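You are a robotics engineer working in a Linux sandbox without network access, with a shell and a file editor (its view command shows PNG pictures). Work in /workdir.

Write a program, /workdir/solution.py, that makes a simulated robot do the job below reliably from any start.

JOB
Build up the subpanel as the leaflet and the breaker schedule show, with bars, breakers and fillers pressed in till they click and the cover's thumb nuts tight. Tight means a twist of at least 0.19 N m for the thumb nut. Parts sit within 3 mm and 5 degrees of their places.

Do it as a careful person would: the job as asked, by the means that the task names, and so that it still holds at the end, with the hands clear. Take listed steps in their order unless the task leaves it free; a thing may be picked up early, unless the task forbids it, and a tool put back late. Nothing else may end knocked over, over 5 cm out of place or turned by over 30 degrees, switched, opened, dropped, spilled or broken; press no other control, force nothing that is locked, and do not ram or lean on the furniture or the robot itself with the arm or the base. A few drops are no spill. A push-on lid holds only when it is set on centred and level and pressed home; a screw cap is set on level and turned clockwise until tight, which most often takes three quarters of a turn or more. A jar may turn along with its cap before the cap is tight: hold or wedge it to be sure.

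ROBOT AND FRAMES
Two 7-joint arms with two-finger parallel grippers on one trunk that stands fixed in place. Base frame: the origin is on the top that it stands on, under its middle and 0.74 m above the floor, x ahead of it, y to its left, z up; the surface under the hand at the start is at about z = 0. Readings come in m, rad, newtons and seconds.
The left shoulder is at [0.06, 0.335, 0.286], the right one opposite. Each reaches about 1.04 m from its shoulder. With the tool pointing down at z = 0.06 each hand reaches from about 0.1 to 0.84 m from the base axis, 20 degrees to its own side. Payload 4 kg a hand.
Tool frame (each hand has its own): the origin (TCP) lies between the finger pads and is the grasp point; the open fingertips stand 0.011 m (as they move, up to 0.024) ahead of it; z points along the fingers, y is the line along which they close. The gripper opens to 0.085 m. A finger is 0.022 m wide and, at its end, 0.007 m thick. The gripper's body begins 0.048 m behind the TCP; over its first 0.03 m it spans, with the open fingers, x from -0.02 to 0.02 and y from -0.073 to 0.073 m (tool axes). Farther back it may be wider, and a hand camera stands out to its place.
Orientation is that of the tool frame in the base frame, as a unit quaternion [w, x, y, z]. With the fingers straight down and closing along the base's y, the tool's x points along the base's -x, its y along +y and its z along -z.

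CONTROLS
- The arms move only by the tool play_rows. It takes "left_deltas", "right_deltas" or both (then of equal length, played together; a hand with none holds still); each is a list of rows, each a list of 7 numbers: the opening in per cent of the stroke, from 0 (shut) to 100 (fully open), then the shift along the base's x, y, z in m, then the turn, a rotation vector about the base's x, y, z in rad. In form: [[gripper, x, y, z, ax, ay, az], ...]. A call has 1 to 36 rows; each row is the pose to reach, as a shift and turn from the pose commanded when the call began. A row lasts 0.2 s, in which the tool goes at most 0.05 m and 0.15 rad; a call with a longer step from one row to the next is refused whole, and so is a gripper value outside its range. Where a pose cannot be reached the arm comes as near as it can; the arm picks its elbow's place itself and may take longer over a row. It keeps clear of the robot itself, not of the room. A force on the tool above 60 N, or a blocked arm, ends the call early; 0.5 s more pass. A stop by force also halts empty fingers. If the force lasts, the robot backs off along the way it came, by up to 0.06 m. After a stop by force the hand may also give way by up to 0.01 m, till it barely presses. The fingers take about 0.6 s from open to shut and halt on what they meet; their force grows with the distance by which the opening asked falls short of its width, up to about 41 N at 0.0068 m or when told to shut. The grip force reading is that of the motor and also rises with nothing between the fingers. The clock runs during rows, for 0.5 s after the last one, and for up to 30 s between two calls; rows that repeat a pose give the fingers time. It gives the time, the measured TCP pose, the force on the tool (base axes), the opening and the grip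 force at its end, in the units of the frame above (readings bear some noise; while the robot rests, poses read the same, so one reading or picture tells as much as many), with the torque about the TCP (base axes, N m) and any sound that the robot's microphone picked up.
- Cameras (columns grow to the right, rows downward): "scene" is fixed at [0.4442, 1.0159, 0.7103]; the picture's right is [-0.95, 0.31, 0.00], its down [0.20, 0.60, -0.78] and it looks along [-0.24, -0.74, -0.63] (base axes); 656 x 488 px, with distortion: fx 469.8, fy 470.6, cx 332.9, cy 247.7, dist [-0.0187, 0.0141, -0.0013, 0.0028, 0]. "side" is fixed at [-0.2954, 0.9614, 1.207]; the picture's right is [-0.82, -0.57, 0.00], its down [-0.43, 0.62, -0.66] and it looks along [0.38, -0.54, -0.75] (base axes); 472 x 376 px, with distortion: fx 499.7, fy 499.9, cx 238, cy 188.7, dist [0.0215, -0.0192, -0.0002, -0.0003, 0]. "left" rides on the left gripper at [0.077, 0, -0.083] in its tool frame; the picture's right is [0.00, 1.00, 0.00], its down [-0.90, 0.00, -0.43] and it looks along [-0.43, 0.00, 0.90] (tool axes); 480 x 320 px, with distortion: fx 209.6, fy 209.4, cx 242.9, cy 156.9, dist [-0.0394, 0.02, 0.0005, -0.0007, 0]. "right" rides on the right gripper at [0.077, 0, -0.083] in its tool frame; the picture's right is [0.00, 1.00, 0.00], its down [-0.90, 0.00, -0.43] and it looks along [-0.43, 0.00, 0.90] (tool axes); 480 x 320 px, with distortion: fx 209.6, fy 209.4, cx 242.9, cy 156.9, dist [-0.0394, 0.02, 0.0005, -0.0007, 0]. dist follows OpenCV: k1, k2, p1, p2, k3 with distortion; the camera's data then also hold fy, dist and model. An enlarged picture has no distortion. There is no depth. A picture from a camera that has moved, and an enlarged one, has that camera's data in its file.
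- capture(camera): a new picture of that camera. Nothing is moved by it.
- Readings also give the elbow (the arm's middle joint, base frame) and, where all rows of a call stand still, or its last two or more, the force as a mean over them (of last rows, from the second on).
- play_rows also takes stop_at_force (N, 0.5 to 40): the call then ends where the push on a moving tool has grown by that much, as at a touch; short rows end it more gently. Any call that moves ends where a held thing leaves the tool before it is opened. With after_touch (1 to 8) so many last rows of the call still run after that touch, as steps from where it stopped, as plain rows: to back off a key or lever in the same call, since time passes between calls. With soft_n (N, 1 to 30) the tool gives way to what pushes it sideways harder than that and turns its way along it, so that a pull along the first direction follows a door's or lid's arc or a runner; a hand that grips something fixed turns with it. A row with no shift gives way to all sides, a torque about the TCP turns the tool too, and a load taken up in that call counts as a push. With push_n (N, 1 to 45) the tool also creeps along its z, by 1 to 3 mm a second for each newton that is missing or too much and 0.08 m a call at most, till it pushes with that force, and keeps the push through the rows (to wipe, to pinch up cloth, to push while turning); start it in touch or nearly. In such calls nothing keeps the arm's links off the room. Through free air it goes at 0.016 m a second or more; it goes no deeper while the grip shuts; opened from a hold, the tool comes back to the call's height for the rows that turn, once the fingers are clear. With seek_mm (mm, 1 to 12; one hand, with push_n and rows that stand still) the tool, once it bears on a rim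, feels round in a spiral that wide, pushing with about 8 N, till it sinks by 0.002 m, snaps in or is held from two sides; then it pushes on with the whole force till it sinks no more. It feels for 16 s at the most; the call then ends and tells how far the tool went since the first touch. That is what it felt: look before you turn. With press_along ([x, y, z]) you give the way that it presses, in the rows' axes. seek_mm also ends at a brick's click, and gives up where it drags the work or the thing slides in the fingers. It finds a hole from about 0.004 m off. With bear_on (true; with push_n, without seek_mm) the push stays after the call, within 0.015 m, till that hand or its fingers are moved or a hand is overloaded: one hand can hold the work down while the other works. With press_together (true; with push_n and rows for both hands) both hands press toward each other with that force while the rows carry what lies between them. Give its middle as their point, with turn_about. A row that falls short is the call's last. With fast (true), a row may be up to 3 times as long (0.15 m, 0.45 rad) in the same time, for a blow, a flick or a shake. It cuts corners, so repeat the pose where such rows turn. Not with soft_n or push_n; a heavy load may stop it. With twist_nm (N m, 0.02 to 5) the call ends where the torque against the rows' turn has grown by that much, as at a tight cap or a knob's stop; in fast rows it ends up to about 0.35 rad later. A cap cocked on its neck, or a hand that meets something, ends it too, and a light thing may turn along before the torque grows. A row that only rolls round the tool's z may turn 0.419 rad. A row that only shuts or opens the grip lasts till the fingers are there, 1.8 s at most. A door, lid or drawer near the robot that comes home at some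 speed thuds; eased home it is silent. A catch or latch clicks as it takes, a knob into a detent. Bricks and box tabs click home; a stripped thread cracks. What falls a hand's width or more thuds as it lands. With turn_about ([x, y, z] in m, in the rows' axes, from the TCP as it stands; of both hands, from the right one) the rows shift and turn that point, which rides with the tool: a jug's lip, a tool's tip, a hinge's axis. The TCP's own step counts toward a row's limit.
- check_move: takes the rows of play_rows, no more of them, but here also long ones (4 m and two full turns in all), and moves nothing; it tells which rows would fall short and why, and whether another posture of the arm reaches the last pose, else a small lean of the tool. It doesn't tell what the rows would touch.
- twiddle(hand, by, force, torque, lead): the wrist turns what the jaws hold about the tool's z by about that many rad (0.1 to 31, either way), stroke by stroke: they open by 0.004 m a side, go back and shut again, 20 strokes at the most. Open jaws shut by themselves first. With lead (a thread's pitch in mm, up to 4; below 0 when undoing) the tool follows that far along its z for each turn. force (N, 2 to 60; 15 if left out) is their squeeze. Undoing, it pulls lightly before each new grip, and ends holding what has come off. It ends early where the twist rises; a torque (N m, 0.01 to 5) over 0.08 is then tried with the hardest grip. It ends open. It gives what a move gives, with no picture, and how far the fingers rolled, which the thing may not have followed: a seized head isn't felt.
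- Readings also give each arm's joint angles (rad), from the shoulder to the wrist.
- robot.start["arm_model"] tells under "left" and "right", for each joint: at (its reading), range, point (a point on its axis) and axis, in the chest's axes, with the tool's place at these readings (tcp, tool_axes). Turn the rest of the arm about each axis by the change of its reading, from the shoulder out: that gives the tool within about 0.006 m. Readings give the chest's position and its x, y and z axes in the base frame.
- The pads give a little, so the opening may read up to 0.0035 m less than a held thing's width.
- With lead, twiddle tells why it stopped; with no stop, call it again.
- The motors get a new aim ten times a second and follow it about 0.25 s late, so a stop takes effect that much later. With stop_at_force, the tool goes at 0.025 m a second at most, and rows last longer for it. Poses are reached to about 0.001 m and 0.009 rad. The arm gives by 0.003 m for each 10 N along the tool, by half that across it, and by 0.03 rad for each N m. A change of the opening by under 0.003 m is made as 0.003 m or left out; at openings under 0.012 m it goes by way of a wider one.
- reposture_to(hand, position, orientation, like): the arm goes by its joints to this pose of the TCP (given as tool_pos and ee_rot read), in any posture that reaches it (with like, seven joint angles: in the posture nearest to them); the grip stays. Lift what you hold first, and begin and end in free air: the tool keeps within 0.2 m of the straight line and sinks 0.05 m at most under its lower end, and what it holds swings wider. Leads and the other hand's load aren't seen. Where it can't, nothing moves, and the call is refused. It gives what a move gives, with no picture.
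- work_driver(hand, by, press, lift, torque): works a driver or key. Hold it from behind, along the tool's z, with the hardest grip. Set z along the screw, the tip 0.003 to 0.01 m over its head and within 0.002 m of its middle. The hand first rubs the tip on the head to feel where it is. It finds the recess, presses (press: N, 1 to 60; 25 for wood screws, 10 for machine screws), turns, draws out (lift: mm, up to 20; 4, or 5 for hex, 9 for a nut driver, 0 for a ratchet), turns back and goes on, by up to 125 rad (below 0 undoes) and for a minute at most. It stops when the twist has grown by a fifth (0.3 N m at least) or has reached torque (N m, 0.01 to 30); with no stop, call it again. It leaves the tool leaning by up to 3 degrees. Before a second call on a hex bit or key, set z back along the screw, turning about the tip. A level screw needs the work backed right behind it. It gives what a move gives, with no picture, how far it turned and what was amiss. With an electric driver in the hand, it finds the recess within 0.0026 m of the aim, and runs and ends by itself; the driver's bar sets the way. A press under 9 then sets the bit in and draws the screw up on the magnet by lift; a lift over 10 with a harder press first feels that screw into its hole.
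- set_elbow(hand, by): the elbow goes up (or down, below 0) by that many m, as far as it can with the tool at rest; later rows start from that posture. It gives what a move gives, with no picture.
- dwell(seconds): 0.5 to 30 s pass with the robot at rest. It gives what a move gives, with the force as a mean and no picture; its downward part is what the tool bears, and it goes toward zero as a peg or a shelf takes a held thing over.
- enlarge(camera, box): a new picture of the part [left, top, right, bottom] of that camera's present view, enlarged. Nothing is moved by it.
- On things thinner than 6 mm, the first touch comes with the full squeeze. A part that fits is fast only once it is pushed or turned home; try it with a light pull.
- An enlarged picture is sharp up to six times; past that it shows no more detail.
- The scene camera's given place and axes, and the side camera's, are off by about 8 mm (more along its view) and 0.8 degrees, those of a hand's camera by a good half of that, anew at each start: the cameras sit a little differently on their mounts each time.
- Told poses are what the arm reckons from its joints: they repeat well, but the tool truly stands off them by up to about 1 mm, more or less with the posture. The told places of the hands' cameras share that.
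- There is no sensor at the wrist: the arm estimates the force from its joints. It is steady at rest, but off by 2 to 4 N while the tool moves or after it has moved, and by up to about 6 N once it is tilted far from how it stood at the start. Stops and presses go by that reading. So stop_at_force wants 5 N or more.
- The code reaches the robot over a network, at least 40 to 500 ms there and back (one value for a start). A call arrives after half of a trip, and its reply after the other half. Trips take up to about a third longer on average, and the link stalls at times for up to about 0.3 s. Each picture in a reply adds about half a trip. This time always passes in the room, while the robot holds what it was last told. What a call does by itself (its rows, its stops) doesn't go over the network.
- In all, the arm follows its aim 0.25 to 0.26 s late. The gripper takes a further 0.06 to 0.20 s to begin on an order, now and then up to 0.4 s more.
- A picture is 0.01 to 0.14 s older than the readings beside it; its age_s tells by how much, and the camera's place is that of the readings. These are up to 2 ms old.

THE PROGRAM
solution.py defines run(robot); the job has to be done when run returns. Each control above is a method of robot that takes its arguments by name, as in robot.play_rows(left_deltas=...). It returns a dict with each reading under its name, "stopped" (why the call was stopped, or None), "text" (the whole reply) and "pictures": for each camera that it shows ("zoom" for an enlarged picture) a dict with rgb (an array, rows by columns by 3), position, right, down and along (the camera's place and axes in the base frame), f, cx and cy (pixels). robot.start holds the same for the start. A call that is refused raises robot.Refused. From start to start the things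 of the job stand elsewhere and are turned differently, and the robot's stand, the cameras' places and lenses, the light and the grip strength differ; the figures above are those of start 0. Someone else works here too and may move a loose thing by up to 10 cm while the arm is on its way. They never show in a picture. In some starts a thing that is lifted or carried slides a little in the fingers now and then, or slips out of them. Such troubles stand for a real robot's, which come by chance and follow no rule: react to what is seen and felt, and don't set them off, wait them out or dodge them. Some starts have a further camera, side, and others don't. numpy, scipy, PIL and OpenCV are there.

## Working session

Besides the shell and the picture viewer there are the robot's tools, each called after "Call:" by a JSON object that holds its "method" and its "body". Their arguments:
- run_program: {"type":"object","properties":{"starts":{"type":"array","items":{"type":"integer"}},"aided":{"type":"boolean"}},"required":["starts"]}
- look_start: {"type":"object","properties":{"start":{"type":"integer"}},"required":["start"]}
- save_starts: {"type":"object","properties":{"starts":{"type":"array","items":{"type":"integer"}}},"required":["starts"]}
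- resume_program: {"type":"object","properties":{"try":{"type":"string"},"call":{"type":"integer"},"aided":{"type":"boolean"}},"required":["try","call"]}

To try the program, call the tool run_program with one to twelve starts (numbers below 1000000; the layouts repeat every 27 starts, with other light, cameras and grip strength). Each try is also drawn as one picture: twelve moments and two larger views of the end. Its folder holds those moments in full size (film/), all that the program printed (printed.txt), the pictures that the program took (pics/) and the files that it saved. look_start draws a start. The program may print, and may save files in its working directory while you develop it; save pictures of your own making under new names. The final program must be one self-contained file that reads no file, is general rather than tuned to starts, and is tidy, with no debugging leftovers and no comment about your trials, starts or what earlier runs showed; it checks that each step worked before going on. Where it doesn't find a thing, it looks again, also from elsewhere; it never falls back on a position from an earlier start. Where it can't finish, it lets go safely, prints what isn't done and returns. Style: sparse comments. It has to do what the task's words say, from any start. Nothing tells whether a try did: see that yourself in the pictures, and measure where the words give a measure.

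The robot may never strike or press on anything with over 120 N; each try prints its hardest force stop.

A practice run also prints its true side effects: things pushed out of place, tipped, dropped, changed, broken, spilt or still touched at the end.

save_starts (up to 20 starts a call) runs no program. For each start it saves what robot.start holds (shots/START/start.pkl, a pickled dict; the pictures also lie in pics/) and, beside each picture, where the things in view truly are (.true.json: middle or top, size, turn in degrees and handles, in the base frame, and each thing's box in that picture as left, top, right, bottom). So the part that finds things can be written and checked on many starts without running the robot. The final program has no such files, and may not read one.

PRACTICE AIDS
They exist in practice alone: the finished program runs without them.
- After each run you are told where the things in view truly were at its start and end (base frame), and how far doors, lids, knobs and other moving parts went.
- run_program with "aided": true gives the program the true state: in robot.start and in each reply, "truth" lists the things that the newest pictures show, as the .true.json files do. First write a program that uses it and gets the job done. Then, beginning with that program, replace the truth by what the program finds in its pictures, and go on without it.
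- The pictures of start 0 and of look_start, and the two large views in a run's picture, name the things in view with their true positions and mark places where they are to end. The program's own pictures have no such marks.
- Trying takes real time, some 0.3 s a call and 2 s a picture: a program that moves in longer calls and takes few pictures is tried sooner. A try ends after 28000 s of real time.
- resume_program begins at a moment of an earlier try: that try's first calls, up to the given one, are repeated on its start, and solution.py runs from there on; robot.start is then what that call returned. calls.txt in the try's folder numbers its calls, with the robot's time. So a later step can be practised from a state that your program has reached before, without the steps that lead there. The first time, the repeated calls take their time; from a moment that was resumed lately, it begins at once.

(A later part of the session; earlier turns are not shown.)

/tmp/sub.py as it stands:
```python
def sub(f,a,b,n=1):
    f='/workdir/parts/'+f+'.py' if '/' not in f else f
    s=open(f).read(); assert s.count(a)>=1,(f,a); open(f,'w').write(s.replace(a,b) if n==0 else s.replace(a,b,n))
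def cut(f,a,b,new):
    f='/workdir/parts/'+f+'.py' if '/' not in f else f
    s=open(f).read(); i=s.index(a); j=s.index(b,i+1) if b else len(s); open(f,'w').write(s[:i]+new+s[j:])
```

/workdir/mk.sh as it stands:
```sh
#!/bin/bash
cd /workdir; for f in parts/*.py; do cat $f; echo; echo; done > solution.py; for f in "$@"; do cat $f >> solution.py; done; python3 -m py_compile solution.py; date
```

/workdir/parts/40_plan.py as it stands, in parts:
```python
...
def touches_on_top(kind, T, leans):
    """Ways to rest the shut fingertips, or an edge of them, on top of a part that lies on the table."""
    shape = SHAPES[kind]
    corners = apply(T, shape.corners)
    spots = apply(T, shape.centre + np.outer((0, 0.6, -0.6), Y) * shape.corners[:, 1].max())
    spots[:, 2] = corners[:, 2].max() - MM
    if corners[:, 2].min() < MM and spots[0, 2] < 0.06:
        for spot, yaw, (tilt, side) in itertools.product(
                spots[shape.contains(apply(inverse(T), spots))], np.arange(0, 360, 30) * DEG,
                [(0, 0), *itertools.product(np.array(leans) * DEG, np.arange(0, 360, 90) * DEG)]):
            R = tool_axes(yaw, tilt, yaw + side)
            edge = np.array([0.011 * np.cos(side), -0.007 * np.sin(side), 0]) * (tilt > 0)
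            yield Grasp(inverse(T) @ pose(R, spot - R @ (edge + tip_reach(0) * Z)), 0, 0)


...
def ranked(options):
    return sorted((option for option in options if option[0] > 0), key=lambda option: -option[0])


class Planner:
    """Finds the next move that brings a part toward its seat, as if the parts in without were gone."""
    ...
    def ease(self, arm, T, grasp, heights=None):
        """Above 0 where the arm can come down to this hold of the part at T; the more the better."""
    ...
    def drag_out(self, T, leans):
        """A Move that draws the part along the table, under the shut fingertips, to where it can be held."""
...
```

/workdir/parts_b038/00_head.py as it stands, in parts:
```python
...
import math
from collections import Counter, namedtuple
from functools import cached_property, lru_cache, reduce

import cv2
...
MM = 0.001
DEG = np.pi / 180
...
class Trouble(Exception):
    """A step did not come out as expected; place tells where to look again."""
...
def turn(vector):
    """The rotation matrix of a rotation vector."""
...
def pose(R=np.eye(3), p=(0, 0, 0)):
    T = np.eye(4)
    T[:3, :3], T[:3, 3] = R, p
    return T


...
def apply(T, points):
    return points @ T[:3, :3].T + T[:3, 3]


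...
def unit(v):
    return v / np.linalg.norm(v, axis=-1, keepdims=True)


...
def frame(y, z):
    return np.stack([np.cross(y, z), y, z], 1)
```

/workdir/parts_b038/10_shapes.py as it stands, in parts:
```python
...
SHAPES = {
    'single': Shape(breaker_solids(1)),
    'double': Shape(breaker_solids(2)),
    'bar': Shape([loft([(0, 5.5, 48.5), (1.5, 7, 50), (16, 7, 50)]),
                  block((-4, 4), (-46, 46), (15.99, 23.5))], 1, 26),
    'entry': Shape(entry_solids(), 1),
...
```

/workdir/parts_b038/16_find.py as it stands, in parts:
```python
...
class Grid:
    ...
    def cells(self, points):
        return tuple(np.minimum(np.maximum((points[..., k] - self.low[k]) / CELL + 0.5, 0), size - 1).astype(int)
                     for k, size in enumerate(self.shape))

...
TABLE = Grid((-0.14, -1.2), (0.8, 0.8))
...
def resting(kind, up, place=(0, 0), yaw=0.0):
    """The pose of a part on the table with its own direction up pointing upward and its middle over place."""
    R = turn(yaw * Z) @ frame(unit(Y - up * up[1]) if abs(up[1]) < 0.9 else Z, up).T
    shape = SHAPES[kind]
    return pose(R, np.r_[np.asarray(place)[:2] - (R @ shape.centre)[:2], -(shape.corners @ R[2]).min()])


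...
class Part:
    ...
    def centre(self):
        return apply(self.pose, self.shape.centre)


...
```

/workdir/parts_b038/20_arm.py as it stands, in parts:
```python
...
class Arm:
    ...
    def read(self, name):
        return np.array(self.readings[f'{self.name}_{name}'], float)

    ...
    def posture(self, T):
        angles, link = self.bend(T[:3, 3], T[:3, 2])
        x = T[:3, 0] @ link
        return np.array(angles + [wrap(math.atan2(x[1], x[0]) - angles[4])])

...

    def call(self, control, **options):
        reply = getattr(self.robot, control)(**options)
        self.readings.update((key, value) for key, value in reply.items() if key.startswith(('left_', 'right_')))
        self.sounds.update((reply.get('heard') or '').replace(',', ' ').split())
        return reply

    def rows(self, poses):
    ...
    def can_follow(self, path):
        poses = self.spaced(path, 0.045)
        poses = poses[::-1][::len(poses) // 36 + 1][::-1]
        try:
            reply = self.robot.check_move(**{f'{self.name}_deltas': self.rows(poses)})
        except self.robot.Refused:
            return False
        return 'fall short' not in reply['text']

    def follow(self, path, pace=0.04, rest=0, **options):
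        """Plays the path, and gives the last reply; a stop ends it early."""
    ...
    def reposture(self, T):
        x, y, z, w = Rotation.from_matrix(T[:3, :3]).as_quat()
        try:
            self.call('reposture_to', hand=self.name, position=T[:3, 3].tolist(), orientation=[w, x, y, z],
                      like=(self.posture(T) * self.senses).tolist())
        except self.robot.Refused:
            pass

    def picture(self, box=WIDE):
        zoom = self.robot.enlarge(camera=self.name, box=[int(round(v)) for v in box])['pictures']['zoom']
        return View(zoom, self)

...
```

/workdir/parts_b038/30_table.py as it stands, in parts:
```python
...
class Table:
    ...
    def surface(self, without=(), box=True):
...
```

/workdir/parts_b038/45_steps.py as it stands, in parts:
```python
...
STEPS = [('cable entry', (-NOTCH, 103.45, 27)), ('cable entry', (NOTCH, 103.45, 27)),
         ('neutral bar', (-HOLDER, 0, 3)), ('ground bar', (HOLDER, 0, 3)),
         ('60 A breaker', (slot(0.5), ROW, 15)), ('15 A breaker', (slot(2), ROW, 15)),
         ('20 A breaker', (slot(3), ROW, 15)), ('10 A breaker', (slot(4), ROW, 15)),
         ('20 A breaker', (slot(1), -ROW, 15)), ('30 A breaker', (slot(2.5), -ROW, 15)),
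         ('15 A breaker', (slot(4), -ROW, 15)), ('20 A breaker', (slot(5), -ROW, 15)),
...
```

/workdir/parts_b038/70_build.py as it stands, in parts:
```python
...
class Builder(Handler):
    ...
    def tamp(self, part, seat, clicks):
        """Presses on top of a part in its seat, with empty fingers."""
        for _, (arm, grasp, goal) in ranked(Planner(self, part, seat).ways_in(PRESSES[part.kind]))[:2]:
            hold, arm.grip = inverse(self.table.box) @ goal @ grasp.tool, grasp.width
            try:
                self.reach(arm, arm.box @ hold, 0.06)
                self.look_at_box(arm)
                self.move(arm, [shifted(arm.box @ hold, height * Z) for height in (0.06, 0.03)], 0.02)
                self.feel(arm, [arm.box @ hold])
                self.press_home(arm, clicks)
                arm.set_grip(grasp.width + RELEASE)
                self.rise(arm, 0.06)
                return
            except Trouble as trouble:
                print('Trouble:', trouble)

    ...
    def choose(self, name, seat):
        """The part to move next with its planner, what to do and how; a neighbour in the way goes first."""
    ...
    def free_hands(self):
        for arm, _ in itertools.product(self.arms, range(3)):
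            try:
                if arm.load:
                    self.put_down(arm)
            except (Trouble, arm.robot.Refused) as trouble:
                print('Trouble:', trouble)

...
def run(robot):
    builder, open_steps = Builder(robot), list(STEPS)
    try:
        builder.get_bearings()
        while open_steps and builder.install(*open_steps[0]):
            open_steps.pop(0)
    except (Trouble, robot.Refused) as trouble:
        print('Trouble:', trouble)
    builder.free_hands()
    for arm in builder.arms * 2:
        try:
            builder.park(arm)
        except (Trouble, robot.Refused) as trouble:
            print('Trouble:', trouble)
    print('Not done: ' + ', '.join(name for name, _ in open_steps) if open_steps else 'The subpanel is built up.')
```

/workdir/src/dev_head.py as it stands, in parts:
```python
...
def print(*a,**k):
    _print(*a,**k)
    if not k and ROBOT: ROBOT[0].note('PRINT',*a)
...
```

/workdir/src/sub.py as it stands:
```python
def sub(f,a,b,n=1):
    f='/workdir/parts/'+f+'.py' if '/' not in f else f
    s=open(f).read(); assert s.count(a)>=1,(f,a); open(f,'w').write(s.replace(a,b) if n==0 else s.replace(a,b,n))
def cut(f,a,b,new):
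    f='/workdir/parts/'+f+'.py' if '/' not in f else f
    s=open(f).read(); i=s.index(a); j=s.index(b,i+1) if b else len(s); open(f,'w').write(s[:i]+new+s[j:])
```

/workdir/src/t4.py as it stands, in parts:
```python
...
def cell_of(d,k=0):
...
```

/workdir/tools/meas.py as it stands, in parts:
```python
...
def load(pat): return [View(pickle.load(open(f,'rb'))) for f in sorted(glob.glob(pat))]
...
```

```bash
cd /workdir; cat src/dev_head.py | head -150; grep -l REFUSED runs/03[3-9]*/trace.txt | head -20; grep -h REFUSED runs/0[23]*/trace.txt | cut -d' ' -f2-12 | sed 's/[0-9]\+/N/g' | sort | uniq -c
```

```text
import pickle, time as _time, os as _os, sys as _sys, traceback as _tb
np.set_printoptions(precision=2, suppress=True, linewidth=200)
class Recorder:
    def __init__(s, robot, first=0):
        s._r=robot; s.t0=_time.time(); s.start=robot.start; s.Refused=robot.Refused; s.log=[]; s.truth=robot.start.get('truth'); s.t_robot=0; s.n=first; s.trace=open('trace.txt','w',buffering=1)
        if not first: pickle.dump(robot.start,open('start.pkl','wb'))
    def note(s,*a): print('   ',*a,file=s.trace)
    def __getattr__(s,name):
        if name.startswith('_'): raise AttributeError(name)
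        def f(**k):
            if _time.time()-s.t0>CAP: raise SystemExit('dev time cap')
            t=_time.time(); fr=_sys._getframe(1); stack=[]
            while fr and len(stack)<8:
                if fr.f_code.co_name not in ('call','follow','move','picture','wrapped','run','<module>','<listcomp>') and 'solution' in fr.f_code.co_filename: stack.append(fr.f_code.co_name)
                fr=fr.f_back
            try: r=getattr(s._r,name)(**k)
            except s.Refused as e:
                s.log.append((name,k,str(e))); print(s.n,name,'REFUSED',e,file=s.trace); raise
            s.t_robot+=_time.time()-t; s.n+=1
            if r.get('truth'): s.truth=r['truth']
            d=dict(r); d['pictures']={c:{a:b for a,b in p.items() if a!='rgb'} for c,p in r.get('pictures',{}).items()}; d['dt']=_time.time()-t; d['n']=s.n
            s.log.append((name,k,d))
            h=k.get('hand') or k.get('camera') or ('left' if 'left_deltas' in k else 'right')
            line=f"{s.n} {r.get('time_s',0):.0f}s {name[:4]} {h[0]} {'<'.join(stack[:3])}"
            if h+'_tool_pos' in r and name!='enlarge':
                line+=f" p{(np.array(r[h+'_tool_pos'])*1000).round(1)} F{np.array(r[h+'_wrist_force']).round(0)} w{r[h+'_grip_width']*1000:.1f}"
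            extra={a:b for a,b in r.items() if not a.startswith(('left_','right_','chest')) and a not in ('time_s','text','pictures','truth') and 'joints allow' not in a and b}
            print(line,extra or '',file=s.trace); return r
        return f
    def dump(s): pickle.dump(s.log,open('log.pkl','wb'))
_View=View
_os.makedirs('views',exist_ok=True)
class View(_View):
    def __init__(s,z,a):
        _View.__init__(s,z,a); s.d=dict(z,hand=a.name,tool=a.tool,opening=a.opening,call=a.robot.n,error=a.camera_error,wood=a.wood)
        pickle.dump(s.d,open(f'views/{a.robot.n}.pkl','wb')); s.n=a.robot.n; s.d=None
def upgrade(s):
    if not isinstance(s.planes,list): s.planes=np.split(s.planes,s.first[1:]); s.balls=np.array([ball(x) for x in s.solids])
def save_state(c,tag):
    robot=c.arms[0].robot
    st=dict(n=robot.n,readings={k:v for k,v in c.arms[0].readings.items() if k.startswith(('left_','right_'))},
        arms=[{k:v for k,v in vars(a).items() if k not in('robot','readings','load','sounds')} for a in c.arms],
        table={k:v for k,v in vars(c.table).items() if k not in('parts','built','phantoms')},parts=[(p.kind,p.name,p.pose,p.score) for p in c.table.parts],
        built=vars(c.table.built),rest={k:v for k,v in vars(c).items() if k in ('needed','done')})
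    st['table']['clutter']=st['table']['clutter'].astype(np.float16)
    import gzip
    pickle.dump(st,gzip.open(f'state_{tag}.pkl','wb',1)); robot.note('STATE',tag,'at call',robot.n)
def load_state(cls,robot,path):
    import gzip
    st=pickle.load(gzip.open(path,'rb')); c=cls.__new__(cls); c.arms=[]; c.barred=[]; c.backdrops={}; c.sounds=Counter()
    robot=Recorder(robot,st['n']) if robot is not None else None
    for d in st['arms']:
        a=Arm.__new__(Arm); vars(a).update(d); a.robot=robot; a.readings=st['readings']; a.load=None; a.sounds=c.sounds; c.arms.append(a)
    c.table=Table.__new__(Table); vars(c.table).update(st['table']); c.table.clutter=c.table.clutter.astype(np.float32)
    c.table.posts=[(p[0],p[-1]) for p in c.table.posts]; c.table.phantoms=[]; c.table.familiar=getattr(c.table,"familiar",cv2.dilate(c.table.strange.astype(np.uint8),disc(5))>0); c.table.parts=[Part(*p) for p in st['parts']]; c.table.built=Shape.__new__(Shape); vars(c.table.built).update(st['built']); upgrade(c.table.built); vars(c).update(st['rest'])
    return c,robot
def spy(cls,name,after):
    f=getattr(cls,name)
    def wrapped(s,*a,**k):
        before=dict(parts=list(s.table.parts),load=[x.load for x in s.arms],box=[x.box for x in s.arms],poses=[x.pose for x in a if isinstance(x,Part)])
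        try: r=f(s,*a,**k)
        except Trouble as e: r=e
        try: after(s,a,r,before)
        except Exception as e: s.arms[0].robot.note('SPY ERROR',name,repr(e))
        if isinstance(r,Trouble): raise r
        return r
    setattr(cls,name,wrapped)
def dpose(A,B,R=np.eye(3)):
    s=step_between(A,B); return np.r_[s[:3]@R*1000,np.degrees(s[3:]@R)].round(1)
FITS=[]
NAMES={'cable entry':'entry','subpanel cover':'cover','double breaker':'double','single breaker':'single','neutral bar':'bar','ground bar':'bar','filler plate':'filler','thumb nut':'nut'}
def _rec(robot,kind,T,prior=None):
    FITS.append((robot.n,kind,T,prior,robot.truth)); pickle.dump(FITS,open('fits.pkl','wb'))
def _true(robot,kind,T):
    tr=robot.truth; tr=tr['things'] if isinstance(tr,dict) else tr or []
    c=apply(T,SHAPES[kind].centre); t=min((t for t in tr if NAMES.get(t['name'])==kind),key=lambda t:np.linalg.norm(c-t['centre']),default=None)
    return f"true-est {((t['centre']-c)*1000).round(1)} z{t['centre'][2]} tilt {t['tilt']} yaw {t['yaw']}" if t else ''
def _load(s,a,r,b):
    arm=a[0]; i=s.arms.index(arm)
    if isinstance(r,Trouble): arm.robot.note('load lost',r); _rec(arm.robot,b['load'][i].part.kind,arm.tool@b['load'][i].pose); return
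    T=arm.tool@arm.load.pose
    arm.robot.note('load moved',dpose(b['load'][i].pose,arm.load.pose),r,_true(arm.robot,arm.load.part.kind,T)); _rec(arm.robot,arm.load.part.kind,T,arm.tool@b['load'][i].pose)
def _box(s,a,r,b):
    arm=a[0]; i=s.arms.index(arm)
    if isinstance(r,Trouble): arm.robot.note('box lost',r); _rec(arm.robot,'box',arm.box); return
    arm.robot.note('box moved',dpose(b['box'][i],arm.box),'support %.2f'%r.support); _rec(arm.robot,'box',r.pose,b['box'][i])
def _sight(s,a,r,b):
    a[0].robot.note('sight',a[1].name,dpose(b['poses'][0],a[1].pose),r if isinstance(r,Trouble) else 'score %.2f'%a[1].score,_true(a[0].robot,a[1].kind,a[1].pose)); _rec(a[0].robot,a[1].kind,a[1].pose,b['poses'][0])
def _inspect(s,a,r,b):
    arm,part,goal=a[:3]; T=arm.box@goal
    if isinstance(r,Trouble): arm.robot.note('inspect',r); return
    ok,r=r,s.inspected; arm.robot.note('inspect',ok,part.name,dpose(T,r.pose),'support %.2f'%r.support,'| seat',_true(arm.robot,part.kind,T)); _rec(arm.robot,part.kind,r.pose,T)
def _lower(s,a,r,b):
    a[0].robot.note('lower',r,'gap %.1f'%((a[0].tool-s.target)[2,3]*1000) if hasattr(s,'target') else '')
def _choose(s,a,r,b):
    s.arms[0].robot.note('choose',r if isinstance(r,Trouble) else (r[0].name,r[0].centre.round(3),r[2],r[3].arm.name))
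def _stock(s,a,r,b):
    s.arms[0].robot.note('stock missing',dict(s.missing()),[(p.name[:2],*(p.centre*1000).round().astype(int).tolist(),float(round(p.score,2))) for p in s.table.parts if p not in b['parts']])
def _secure(s,a,r,b):
    if s.sounds['pop'] or not r: s.arms[0].robot.note('secure',r,dict(s.sounds))
for _n,_f in dict(secure=_secure,look_at_load=_load,look_at_box=_box,sight=_sight,inspect=_inspect,lower=_lower,choose=_choose,take_stock=_stock).items(): spy(Builder,_n,_f)
_ff=find_fallen
def find_fallen(name,views,masks,table,area):
    place=TABLE.point(*np.argwhere(area).mean(0))
    robot=views[0].arm.robot; t=_time.process_time(); part=_ff(name,views,masks,table,area)
    pickle.dump(dict(name=name,views=[v.n for v in views],ref=next((b[0].n for b in CELLS[0].backdrops.values() if np.abs(b[0].tool-views[0].tool).max()<0.015),None),place=place,box=table.box,built=vars(table.built),parts=[(p.kind,p.name,p.pose,p.score) for p in table.parts],found=part and (part.pose,part.score),truth=robot.truth),open(f'fallen_{robot.n}.pkl','wb'))
    robot.note('fallen',name,'%.0fs'%(_time.process_time()-t),*((apply(inverse(table.box),part.centre)*1000,'up',part.pose[2,:3],'support %.2f'%part.score,_true(robot,part.kind,part.pose)) if part else ['not found']))
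    if part: _rec(robot,part.kind,part.pose)
    return part
CELLS=[]
_print=print
def print(*a,**k):
    _print(*a,**k)
    if not k and ROBOT: ROBOT[0].note('PRINT',*a)
ROBOT=[]
runs/033_start109/trace.txt
runs/034_start136/trace.txt
runs/034_start137/trace.txt
runs/034_start139/trace.txt
runs/034_start140/trace.txt
runs/034_start143/trace.txt
runs/034_start144/trace.txt
runs/034_start147/trace.txt
runs/034_start155/trace.txt
runs/034_start158/trace.txt
runs/037_start170/trace.txt
runs/037_start171/trace.txt
runs/037_start173/trace.txt
runs/037_start177/trace.txt
runs/037_start183/trace.txt
runs/038_start190/trace.txt
runs/038_start191/trace.txt
runs/038_start201/trace.txt
runs/038_start202/trace.txt
runs/038_start208/trace.txt
      1 play_rows REFUSED row N steps farther than a row can; nothing
     49 reposture_to REFUSED it found no way there; nothing moved
```

```bash
cd /workdir; cat > /tmp/a.py <<'EOF'
import pickle,glob,numpy as np
from scipy.spatial.transform import Rotation as R
np.set_printoptions(precision=3,suppress=True,linewidth=200)
L=pickle.load(open('runs/039_start211/log.pkl','rb'))
for n,k,r in L:
    if isinstance(r,str):
        a=np.array(k['right_deltas'])[:,1:]; a=np.vstack([np.zeros(6),a])
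        for i in range(1,len(a)): print(i,a[i],np.linalg.norm(a[i,:3]-a[i-1,:3]).round(3),np.linalg.norm(a[i,3:]-a[i-1,3:]).round(3),(R.from_rotvec(a[i,3:])*R.from_rotvec(a[i-1,3:]).inv()).magnitude().round(3))
mx=[]
for d in glob.glob('runs/038*/log.pkl'):
    for n,k,r in pickle.load(open(d,'rb')):
        if n=='play_rows':
            a=np.array(k.get('right_deltas') or k['left_deltas'])[:,1:]; a=np.vstack([np.zeros(6),a])
            mx.append((np.linalg.norm(np.diff(a[:,3:],axis=0),axis=1).max(),np.linalg.norm(a[:,3:],axis=1).max()))
mx=np.array(mx); print(len(mx),mx[np.argsort(-mx[:,0])[:20]])
EOF
python3 /tmp/a.py
```

```text
Traceback (most recent call last):
  File "/tmp/a.py", line 8, in <module>
    for i in range(1,len(a)): print(i,a[i],np.linalg.norm(a[i,:3]-a[i-1,:3]).round(3),np.linalg.norm(a[i,3:]-a[i-1,3:]).round(3),(R.from_rotvec(a[i,3:])*R.from_rotvec(a[i-1,3:]).inv()).magnitude().round(3))
                                                                                                                                 ^^^^^^^^^^^^^^^^^^^^^^^^^^^^^^^^^^^^^^^^^^^^^^^^^^^^^^^^^^^^^^^^^^^^^^^^^
AttributeError: 'float' object has no attribute 'round'
```

```bash
cd /workdir; sed -i 's/.magnitude().round(3))/.magnitude())/' /tmp/a.py; python3 /tmp/a.py
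```

```text
1 [ 0.012 -0.018 -0.001  0.027 -0.047 -0.129] 0.022 0.14 0.13995716897567362
2 [ 0.025 -0.037 -0.002  0.06  -0.093 -0.257] 0.023 0.14 0.13994759185539593
3 [ 0.039 -0.058 -0.003  0.1   -0.136 -0.384] 0.025 0.14 0.13994472299044072
4 [ 0.053 -0.08  -0.004  0.147 -0.176 -0.51 ] 0.027 0.14 0.1399474953034093
5 [ 0.068 -0.106 -0.005  0.2   -0.212 -0.634] 0.029 0.14 0.13995409467243977
6 [ 0.077 -0.131 -0.006  0.26  -0.244 -0.756] 0.026 0.14 0.13995591168106886
7 [ 0.081 -0.154 -0.007  0.326 -0.27  -0.877] 0.024 0.14 0.13994931958888446
8 [ 0.081 -0.177 -0.008  0.397 -0.289 -0.997] 0.023 0.14 0.13994486227258743
9 [ 0.078 -0.2   -0.009  0.472 -0.3   -1.115] 0.023 0.14 0.13994285048410013
10 [ 0.07  -0.223 -0.01   0.551 -0.303 -1.231] 0.023 0.141 0.13994303169712544
11 [ 0.06  -0.244 -0.011  0.633 -0.298 -1.346] 0.024 0.141 0.139945442667217
12 [ 0.045 -0.265 -0.012  0.716 -0.282 -1.459] 0.025 0.142 0.1399502211289675
13 [ 0.026 -0.284 -0.013  0.8   -0.257 -1.571] 0.027 0.142 0.139956089539176
14 [ 0.004 -0.302 -0.014  0.885 -0.221 -1.681] 0.029 0.143 0.13995533583611244
15 [-0.022 -0.317 -0.015  0.968 -0.174 -1.789] 0.03 0.144 0.1399500588959999
16 [-0.052 -0.331 -0.016  1.049 -0.116 -1.895] 0.032 0.145 0.13994766998166444
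17 [-0.084 -0.343 -0.017  1.126 -0.047 -1.999] 0.034 0.147 0.13994810093395338
18 [-0.119 -0.351 -0.018  1.2    0.033 -2.1  ] 0.036 0.149 0.1399511832838925
19 [-0.157 -0.358 -0.019  1.269  0.125 -2.199] 0.038 0.151 0.13995677992642377
20 [-0.158 -0.348 -0.02   1.478 -0.065 -2.105] 0.009 0.298 0.22407686742336538
6696 [[0.319 4.784]
 [0.318 4.783]
 [0.308 4.749]
 [0.306 4.76 ]
 [0.306 4.489]
 [0.303 4.747]
 [0.302 4.808]
 [0.301 4.809]
 [0.301 4.806]
 [0.301 4.806]
 [0.301 4.792]
 [0.301 4.813]
 [0.3   4.808]
 [0.3   4.803]
 [0.299 4.807]
 [0.299 4.806]
 [0.299 4.806]
 [0.298 4.805]
 [0.297 4.799]
 [0.293 4.377]]
```

```bash
cd /workdir; cat parts/16_find.py
```

```text
# ---------------------------------------------------------------- finding things

CELL = 0.002
CERTAIN, SURE, FAIR, LIKELY = 1.55, 1.35, 1.17, 0.9
# Brightness of the body, warmth and greenness of the toggle.
BREAKERS = {'single': {'10 A breaker': (0.5, 0.5, 0.2), '15 A breaker': (0.1, -1, -0.1),
                       '20 A breaker': (-0.8, -0.38, -0.05)},
            'double': {'30 A breaker': (0.1, -0.38, -0.05), '60 A breaker': (-0.8, 0.5, -0.4)}}
KINDS = {'cable entry': 'entry', 'neutral bar': 'bar', 'ground bar': 'bar', 'cover': 'cover', 'filler': 'filler',
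         'thumb nut': 'nut', **{name: kind for kind in BREAKERS for name in BREAKERS[kind]}}


class Grid:
    """Square cells on the table; rows run along x and columns along y."""

    def __init__(self, low, high):
        self.low = np.array(low[:2], float)
        self.shape = tuple(int(n) for n in np.round((np.array(high[:2]) - self.low) / CELL) + 1)

    def cells(self, points):
        return tuple(np.minimum(np.maximum((points[..., k] - self.low[k]) / CELL + 0.5, 0), size - 1).astype(int)
                     for k, size in enumerate(self.shape))

    def point(self, row, column):
        return np.r_[self.low + CELL * np.array([row, column]), 0]

    def paint(self, solids, value=1, image=None):
        image = np.zeros(self.shape, np.uint8) if image is None else image
        for solid in solids:
            outline = cv2.convexHull(np.round(16 * (solid[:, 1::-1] - self.low[::-1]) / CELL).astype(np.int32))
            cv2.fillConvexPoly(image, outline, float(value), shift=4)
        return image


TABLE = Grid((-0.14, -1.2), (0.8, 0.8))
Rest = namedtuple('Rest', 'kind up height')
USUAL_RESTS = [Rest('cover', Z, 0.003), Rest('double', X, 0.05), Rest('double', Z, 0.045),
               Rest('single', X, 0.0248), Rest('single', Z, 0.045), Rest('bar', X, 0.011), Rest('bar', Z, 0.016),
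               Rest('entry', Z, 0.0337), Rest('filler', Z, 0.0087), Rest('nut', Z, 0.015)]
ODD_RESTS = [Rest('entry', Y, 0.0132), Rest('entry', X, 0.038), Rest('double', Y, 0.076), Rest('single', Y, 0.076),
             Rest('nut', X, 0.02), Rest('filler', unit(X - 0.583 * Z), 0.015), Rest('filler', unit(Y - 0.625 * Z), 0.03)]


def resting(kind, up, place=(0, 0), yaw=0.0):
    """The pose of a part on the table with its own direction up pointing upward and its middle over place."""
    R = turn(yaw * Z) @ frame(unit(Y - up * up[1]) if abs(up[1]) < 0.9 else Z, up).T
    shape = SHAPES[kind]
    return pose(R, np.r_[np.asarray(place)[:2] - (R @ shape.centre)[:2], -(shape.corners @ R[2]).min()])


def stencil(solids, height, rim):
    """Offsets in cells of points on the solids that reach height, and of points in a rim around them all."""
    half = int(np.abs(np.vstack(solids)[:, :2]).max() / CELL) + rim + 2
    grid = Grid((-half * CELL,) * 2, (half * CELL,) * 2)
    whole, top = (grid.paint(s for s in solids if s[:, 2].max() > level) for level in (-1, height - 2 * MM))
    zones = cv2.erode(top, disc(1)), cv2.dilate(whole, disc(rim)) - whole
    return [np.random.default_rng(0).permutation(np.argwhere(zone))[:200] - half for zone in zones]


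def best_matches(inside, outside, stencils, where, least):
    """(score, row, column, stencil number) wherever a stencil covers inside well with its rim off outside."""
    everywhere, width = np.flatnonzero(where & (np.indices(where.shape).sum(0) % 2 == 0)), where.shape[1]
    hits = []
    for k, zones in enumerate(stencils):
        cells, (inner, rim) = everywhere, (zone @ (width, 1) for zone in zones)
        for count, doubt in ((8, 0.25), (32, 0.12), (200, 0)):
            scores = (inside.take(inner[:count, None] + cells, mode='clip').mean(0)
                      - outside.take(rim[:count, None] + cells, mode='clip').mean(0))
            cells, scores = cells[scores > least - doubt], scores[scores > least - doubt]
        hits.append(np.c_[scores, cells // width, cells % width, np.full(len(cells), k)])
    hits = np.vstack(hits)
    matches = []
    while len(hits) and len(matches) < 200:
        best = hits[hits[:, 0].argmax()]
        matches.append((best[0], *best[1:].astype(int)))
        apart = np.abs(hits - best)
        hits = hits[(apart[:, 1:3].max(1) > 7) | (np.minimum(apart[:, 3], len(stencils) - apart[:, 3]) > 3)]
    return matches


def box_in(view, T, spread, reach):
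    """The box as fitted in a view whose camera may also be off along its line of sight."""
    found = search_fit(BOX, T, view, spread, reach)
    for depth in (-0.012, 0.012) * (found.support < 0.7):
        found = likeliest(found, search_fit(BOX, shifted(T, depth * view.camera[:3, 2]), view, spread, reach))
    return found


def find_box(views):
    """The pose of the box but for a half turn, or None. It is known by its twelve copper strips."""
    copper = reduce(np.maximum, (view.on_plane(ramp(view.tones()[..., 1] - view.arm.wood[1], 0.1, 0.3), 0.015, 0)
                                 for view in views))
    strips = [block((x - 5, x + 5), (y - 16, y + 16), [0]) * MM for x, y in STRIPS]
    yaws = np.arange(-180, 0, 5) * DEG
    stencils = [stencil([strip @ turn(yaw * Z).T for strip in strips], 0, 14) for yaw in yaws]
    for _, row, column, k in best_matches(copper, copper, stencils, cv2.blur(copper, (70, 70)) > 0.08, 0.25)[:4]:
        place = TABLE.point(row, column)
        nearest = sorted(views, key=lambda view: np.linalg.norm(view.project(place) - view.size / 2))[:3]
        for off, view in itertools.product(np.array([0, 3, -3, 6, -6, 9, -9]) * DEG, nearest):
            found = box_in(view, pose(turn((yaws[k] + off) * Z), place), (0.02, 0.02, 0.01, 0.02, 0.02, 0.1), 0.02)
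            if found.support > 0.6:
                return pose(turn(turn_of(found.pose[:3, :3]) * Z), found.pose[:3, 3] * (1, 1, 0))


def footprints(things):
    return TABLE.paint(apply(T, shape.corners) for shape, T in things)


def candidates(views, rest, area, known):
    """(score, kind, pose) wherever the outline of a part in this rest matches the foreground."""
    kind, up, height = rest
    shape = SHAPES[kind]
    full = 360 if up[2] < 1 else 1 if kind == 'nut' else 180
    yaws = np.arange(0, full, 4 if kind == 'cover' else 10) * DEG
    stencils = [stencil([apply(resting(kind, up, yaw=yaw), solid) for solid in shape.solids], height, 4)
                for yaw in yaws]
    top = np.nan_to_num(reduce(np.fmin, (view.on_plane(view.foreground, height, np.nan) for view in views)))
    top = ramp(top, 0.1, 0.6)
    solid = unknown = 1 - cv2.dilate(known, disc(3)).astype(np.float32)
    for view, z in itertools.product(views, np.linspace(0, height, int(height / 0.012) + 2)):
        solid = np.minimum(solid, view.on_plane(view.foreground, z, 1))
    around = cv2.blur(solid, (2 * int(1.3 * shape.radius / CELL) + 5,) * 2)
    where = (cv2.dilate(top, disc(1)) > 0.7) & (around < 0.75) & area & (known == 0)
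    return [(score, kind, resting(kind, up, TABLE.point(row, column), yaws[k] + flip))
            for score, row, column, k in best_matches(top, 0.7 * solid + 0.3 * top * unknown, stencils, where, 0.5)
            for flip in (0, np.pi)[:1 + (kind == 'cover')]]


def neighbours(shape, T, things):
    return [(other, place) for other, place in things
            if np.linalg.norm(place[:3, 3] - T[:3, 3]) < other.radius + shape.radius + 0.03]


def on_table(kind, T):
    """How far a resting part may be off along and about the axes; a flat nut's turn means nothing."""
    return 0.02, 0.02, 0.0004, 0.003, 0.003, 0.003 if kind == 'nut' and abs(T[2, 2]) > 0.9 else 0.5


def confirm(kind, T, views, others, name=None):
    """The part as fitted from T; a real one in plain sight scores over SURE."""
    shape = SHAPES[kind]
    near = [view for view in views if view.shows(apply(T, shape.corners)).mean() > 0.5]
    blockers = neighbours(shape, T, others)
    T, support, *_ = fit(shape, T, near, on_table(kind, T), 0.005, blockers=blockers)
    score = outline_match(shape, T, near, blockers) + support
    if name is None and score > LIKELY:
        name = name_of(kind, T, near, blockers)
    return Part(kind, name, T, score if name else 0)


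def name_of(kind, T, views, blockers):
    """What the part is by its colours, or None where they rule it out."""
    shape = SHAPES[kind]
    if kind in BREAKERS:
        wide = PITCH / 2 * (kind == 'double')
        body = tone(views, shape, T, ((-12.4 - wide, 12.4 + wide), (-38, 38), (6, 45)), blockers)
        toggle = tone(views, shape, T, ((-4.5 - wide, 4.5 + wide), (-3.9, 3.9), (60, 70.7)), blockers)
        colours = np.r_[body[0], toggle[1:]]
        return min(BREAKERS[kind], key=lambda name: np.nansum(((colours - BREAKERS[kind][name]) * (0.6, 1, 2)) ** 2))
    if kind == 'bar':
        brightness, _, greenness = tone(views, shape, T, ((-7, 7), (-50, 50), (1.5, 16)), blockers)
        return 'ground bar' if greenness > 0.12 else 'neutral bar' if brightness > -0.5 else None
    if kind == 'nut':
        _, warmth, greenness = tone(views, shape, T, ((-12, 12), (-12, 12), (5, 15)), blockers)
        return 'thumb nut' if warmth > 0.15 and greenness > 0.07 else None
    return {'entry': 'cable entry', 'filler': 'filler', 'cover': 'cover'}[kind]


class Part:
    def __init__(self, kind, name, T, score, fallen=False):
        self.kind, self.name, self.pose, self.score, self.shape = kind, name, T, score, SHAPES[kind]
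        self.fallen = fallen

    @property
    def centre(self):
        return apply(self.pose, self.shape.centre)


def find_parts(views, rests, area, taken, wanted, credible, rounds=10):
    """The parts that the views show in the area, clear of the taken (shape, pose) pairs.

    wanted counts them by name; credible tells whether to believe in one that is not sure.
    """
    wanted, taken, known, found, doubtful = Counter(wanted), list(taken), footprints(taken), [], []

    def is_open(kind, T):
        corners, centre = SHAPES[kind].corners, SHAPES[kind].centre
        return (any(count > 0 and KINDS[name] == kind for name, count in wanted.items())
                and known[TABLE.cells(apply(T, corners - 4 * MM * np.sign(corners - centre)))].mean() < 0.2
                and not known[TABLE.cells(apply(T, centre))])

    def fitted(place=(0, 0), within=np.inf):
        for k in np.flatnonzero(np.linalg.norm(places - place[:2], axis=1) < within):
            if untried[k] and is_open(*options[k][1:]):
                untried[k] = False
                yield confirm(*options[k][1:], views, taken)

    def is_wanted(part):
        return wanted[part.name] > 0 and is_open(part.kind, part.pose)

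    def accept(part):
        if part.score < CERTAIN:
            rivals = filter(is_wanted, itertools.islice(fitted(part.centre, 0.03), 8))
            part = max([part, *rivals], key=lambda rival: rival.score)
        wanted[part.name] -= 1
        found.append(part)
        taken.append((part.shape, part.pose))
        TABLE.paint([apply(part.pose, part.shape.corners)], 1, known)

    kinds = {KINDS[name] for name in +wanted}
    options = sorted((entry for rest in rests if rest.kind in kinds for entry in candidates(views, rest, area, known)),
                     key=lambda entry: -entry[0])
    places = np.reshape([apply(T, SHAPES[kind].centre)[:2] for _, kind, T in options], (-1, 2))
    untried, queue = np.ones(len(options), bool), fitted()
    for least in [FAIR] * (rounds - 1) + [LIKELY]:
        for part in filter(is_wanted, itertools.islice(queue, 40)):
            if part.score > CERTAIN:
                accept(part)
            elif part.score > SURE or credible(part):
                doubtful.append(part)
        for part in filter(is_wanted, sorted(doubtful, key=lambda part: -part.score)):
            if part.score > least:
                accept(part)
    return found
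```

```bash
cd /workdir; cat > /tmp/e.py <<'EOF'
exec(open('/workdir/src/sub.py').read())
sub('16_find','''    R = turn(yaw * Z) @ frame(unit(Y - up * up[1]) if abs(up[1]) < 0.9 else Z, up).T
    shape = SHAPES[kind]
''','''    shape, side = SHAPES[kind], Y if abs(up[1]) < 0.9 else Z
    R = turn(yaw * Z) @ frame(unit(side - up * (up @ side)), up).T
''')
sub('20_arm','''    def call(self, control, **options):
        reply = getattr(self.robot, control)(**options)
''','''    def ask(self, control, **options):
        try:
            return getattr(self.robot, control)(**options)
        except self.robot.Refused as refusal:
            raise Trouble(f'{control} was refused: {refusal}') from refusal

    def call(self, control, **options):
        reply = self.ask(control, **options)
''')
sub('20_arm','''        try:
            reply = self.robot.check_move(**{f'{self.name}_deltas': self.rows(poses)})
        except self.robot.Refused:
            return False
        return 'fall short' not in reply['text']
''','''        return 'fall short' not in self.ask('check_move', **{f'{self.name}_deltas': self.rows(poses)})['text']
''')
sub('20_arm','''        try:
            self.call('reposture_to', hand=self.name, position=T[:3, 3].tolist(), orientation=[w, x, y, z],
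                      like=(self.posture(T) * self.senses).tolist())
        except self.robot.Refused:
            pass
''','''        with suppress(Trouble):
            self.call('reposture_to', hand=self.name, position=T[:3, 3].tolist(), orientation=[w, x, y, z],
                      like=(self.posture(T) * self.senses).tolist())
''')
sub('20_arm','''self.robot.enlarge(camera=self.name, box=[int(round(v)) for v in box])['pictures']['zoom']''','''self.ask('enlarge', camera=self.name, box=[int(round(v)) for v in box])['pictures']['zoom']''')
sub('00_head','''from collections import Counter, namedtuple
''','''from collections import Counter, namedtuple
from contextlib import suppress
''')
sub('70_build','except (Trouble, arm.robot.Refused) as trouble','except Trouble as trouble')
s=open('/workdir/parts/70_build.py').read().replace('except (Trouble, robot.Refused) as trouble','except Trouble as trouble'); open('/workdir/parts/70_build.py','w').write(s)
EOF
python3 /tmp/e.py; sed -i "s/not in ('call','follow'/not in ('ask','call','follow'/" src/dev_head.py; grep -n "can_follow\|Refused" parts/*; ./mk.sh; cat /tmp/mc_*.txt
cat > src/t43.py <<'EOF'
import sys; args=sys.argv[1:]; sys.argv=sys.argv[:1]
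exec(open('/workdir/src/t4.py').read().split('def dry')[0])
for d,k,kind,up,pl in (('168',16,'nut',Z,(0.2,-0.39)),('171',3,'bar',X,(0.17,-0.21))):
    c=cell_of('/workdir/runs/037_start'+d,k); tb=c.table; name=STEPS[k][0]; seat=pose(p=np.array(STEPS[k][1])*MM)
    print(tb.box[:3,3],tb.box[:3,0],[(p.name,p.centre.round(2)) for p in tb.parts if np.linalg.norm(p.centre[:2]-pl)<0.15])
    if kind=='nut':
      for x in (0.202,0.2,0.198,0.196,0.19):
        T=resting(kind,up,(x,pl[1]),0.); part=Part(kind,name,T,2); tb.parts=[]; P=Planner(c,part,seat)
        for leans in ((15,),(30,),(45,),(55,)):
            tt=ranked((P.ease(arm,T,g),arm,g) for arm,g in itertools.product(c.arms,touches_on_top(kind,T,leans)))
            print(x,leans,len(tt),[(round(e,2),a.name) for e,a,g in tt[:2]],bool(P.drag_out(T,leans)))
EOF
OMP_NUM_THREADS=1 timeout 570 python3 src/t43.py
```

```text
parts/20_arm.py:110:        except self.robot.Refused as refusal:
parts/20_arm.py:142:    def can_follow(self, path):
parts/60_work.py:19:        if not (self.travel(arm, shifted(T, height * Z)) and arm.can_follow([T])):
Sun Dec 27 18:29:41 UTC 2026
bx 92s {'FAIL@171[ 0.17 -0.21]': 1, 'p': 11, 'dsp': 1, 'dp': 7, 'sp': 5}
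sx 55s {'ssa': 14, 'dssa': 4, 'sa': 5, 'dsa': 1}
ey 91s {'*sdssa': 3, 'dsa': 5, 'dssa': 8, 'ssa': 7, 'sa': 1, '~ssa': 1}
ez 57s {'sa': 8, 'da': 7, 'a': 3, 'dsa': 5, '~sa': 1, '*sda': 1}
fz 37s {'~sa': 2, 'sa': 7, 'a': 4, 'dsa': 2, 'da': 2}
fx 140s {'dssa': 11, 'ssa': 7, 'dsa': 5, 'sa': 1}
nz 264s {'dsa': 7, 'sa': 6, '~sa': 5, 'ssa': 3, 'a': 1, 'FAIL@168[ 0.2  -0.39]': 1, 'da': 2}
[ 0.32 -0.48 -0.  ] [-0. -1.  0.] []
0.202 (15,) 0 [] False
0.202 (30,) 0 [] False
0.202 (45,) 0 [] False
0.202 (55,) 0 [] False
0.2 (15,) 0 [] False
0.2 (30,) 0 [] False
0.2 (45,) 0 [] False
0.2 (55,) 0 [] False
0.198 (15,) 0 [] False
0.198 (30,) 0 [] False
0.198 (45,) 0 [] False
0.198 (55,) 6 [(np.float64(0.45), 'right'), (np.float64(0.45), 'right')] True
0.196 (15,) 0 [] False
0.196 (30,) 0 [] False
0.196 (45,) 6 [(np.float64(0.31), 'right'), (np.float64(0.31), 'right')] True
0.196 (55,) 6 [(np.float64(0.45), 'right'), (np.float64(0.45), 'right')] True
0.19 (15,) 3 [(np.float64(0.33), 'left'), (np.float64(0.33), 'left')] True
0.19 (30,) 9 [(np.float64(0.48), 'left'), (np.float64(0.46), 'left')] True
0.19 (45,) 12 [(np.float64(0.65), 'left'), (np.float64(0.65), 'left')] True
0.19 (55,) 11 [(np.float64(0.65), 'right'), (np.float64(0.65), 'right')] True
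[ 0.32 -0.28 -0.  ] [ 0. -1.  0.] [('15 A breaker', array([ 0.12, -0.22,  0.01]))]
```

```bash
cd /workdir; cat > /tmp/e.py <<'EOF'
exec(open('/workdir/src/sub.py').read())
sub('40_plan','''    spots = apply(T, shape.centre + np.outer((0, 0.6, -0.6), Y) * shape.corners[:, 1].max())
''','''    spans = np.diag(np.ptp(shape.corners, axis=0))[np.abs(T[2, :3]) < 0.5]
    spots = apply(T, shape.centre + 0.3 * np.vstack([np.zeros(3), spans, -spans]))
''')
EOF
python3 /tmp/e.py; ./mk.sh; OMP_NUM_THREADS=1 timeout 570 python3 src/t43.py; cat > src/t44.py <<'EOF'
import sys; args=sys.argv[1:]; sys.argv=sys.argv[:1]
exec(open('/workdir/src/t4.py').read().split('def dry')[0])
k=3;name=STEPS[k][0]; seat=pose(p=np.array(STEPS[k][1])*MM)
for yaw in range(0,360,30):
    c=cell_of('/workdir/runs/037_start171',k); tb=c.table; tb.parts=[p for p in tb.parts if p.name!=name]
    T=resting('bar',X,(0.17,-0.21),yaw*DEG); H=np.maximum(tb.surface(),tb.clutter)
    if (H[TABLE.cells(apply(T,SHAPES['bar'].points))]>0).any(): continue
    part=Part('bar',name,T,2); tb.parts.append(part)
    try: p,P,act,mv=c.choose(name,seat); print(yaw,p.name,act)
    except Trouble as e: print(yaw,e)
EOF
OMP_NUM_THREADS=1 timeout 570 python3 src/t44.py
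```

```text
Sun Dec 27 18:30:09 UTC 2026
[ 0.32 -0.48 -0.  ] [-0. -1.  0.] []
0.202 (15,) 1 [(np.float64(0.34), 'left')] True
0.202 (30,) 1 [(np.float64(0.47), 'left')] True
0.202 (45,) 3 [(np.float64(0.65), 'left'), (np.float64(0.24), 'right')] True
0.202 (55,) 4 [(np.float64(0.65), 'right'), (np.float64(0.65), 'right')] True
0.2 (15,) 1 [(np.float64(0.34), 'left')] True
0.2 (30,) 3 [(np.float64(0.47), 'left'), (np.float64(0.4), 'right')] True
0.2 (45,) 3 [(np.float64(0.65), 'left'), (np.float64(0.44), 'right')] True
0.2 (55,) 4 [(np.float64(0.65), 'right'), (np.float64(0.65), 'right')] True
0.198 (15,) 1 [(np.float64(0.33), 'left')] True
0.198 (30,) 3 [(np.float64(0.46), 'left'), (np.float64(0.39), 'right')] True
0.198 (45,) 4 [(np.float64(0.65), 'left'), (np.float64(0.65), 'right')] True
0.198 (55,) 10 [(np.float64(0.65), 'right'), (np.float64(0.65), 'right')] True
0.196 (15,) 1 [(np.float64(0.32), 'left')] True
0.196 (30,) 3 [(np.float64(0.45), 'left'), (np.float64(0.38), 'right')] True
0.196 (45,) 10 [(np.float64(0.65), 'left'), (np.float64(0.65), 'right')] True
0.196 (55,) 11 [(np.float64(0.65), 'right'), (np.float64(0.65), 'right')] True
0.19 (15,) 3 [(np.float64(0.33), 'left'), (np.float64(0.33), 'left')] True
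0.19 (30,) 12 [(np.float64(0.48), 'left'), (np.float64(0.46), 'left')] True
0.19 (45,) 19 [(np.float64(0.65), 'left'), (np.float64(0.65), 'left')] True
0.19 (55,) 18 [(np.float64(0.65), 'right'), (np.float64(0.65), 'right')] True
[ 0.32 -0.28 -0.  ] [ 0. -1.  0.] [('15 A breaker', array([ 0.12, -0.22,  0.01]))]
```

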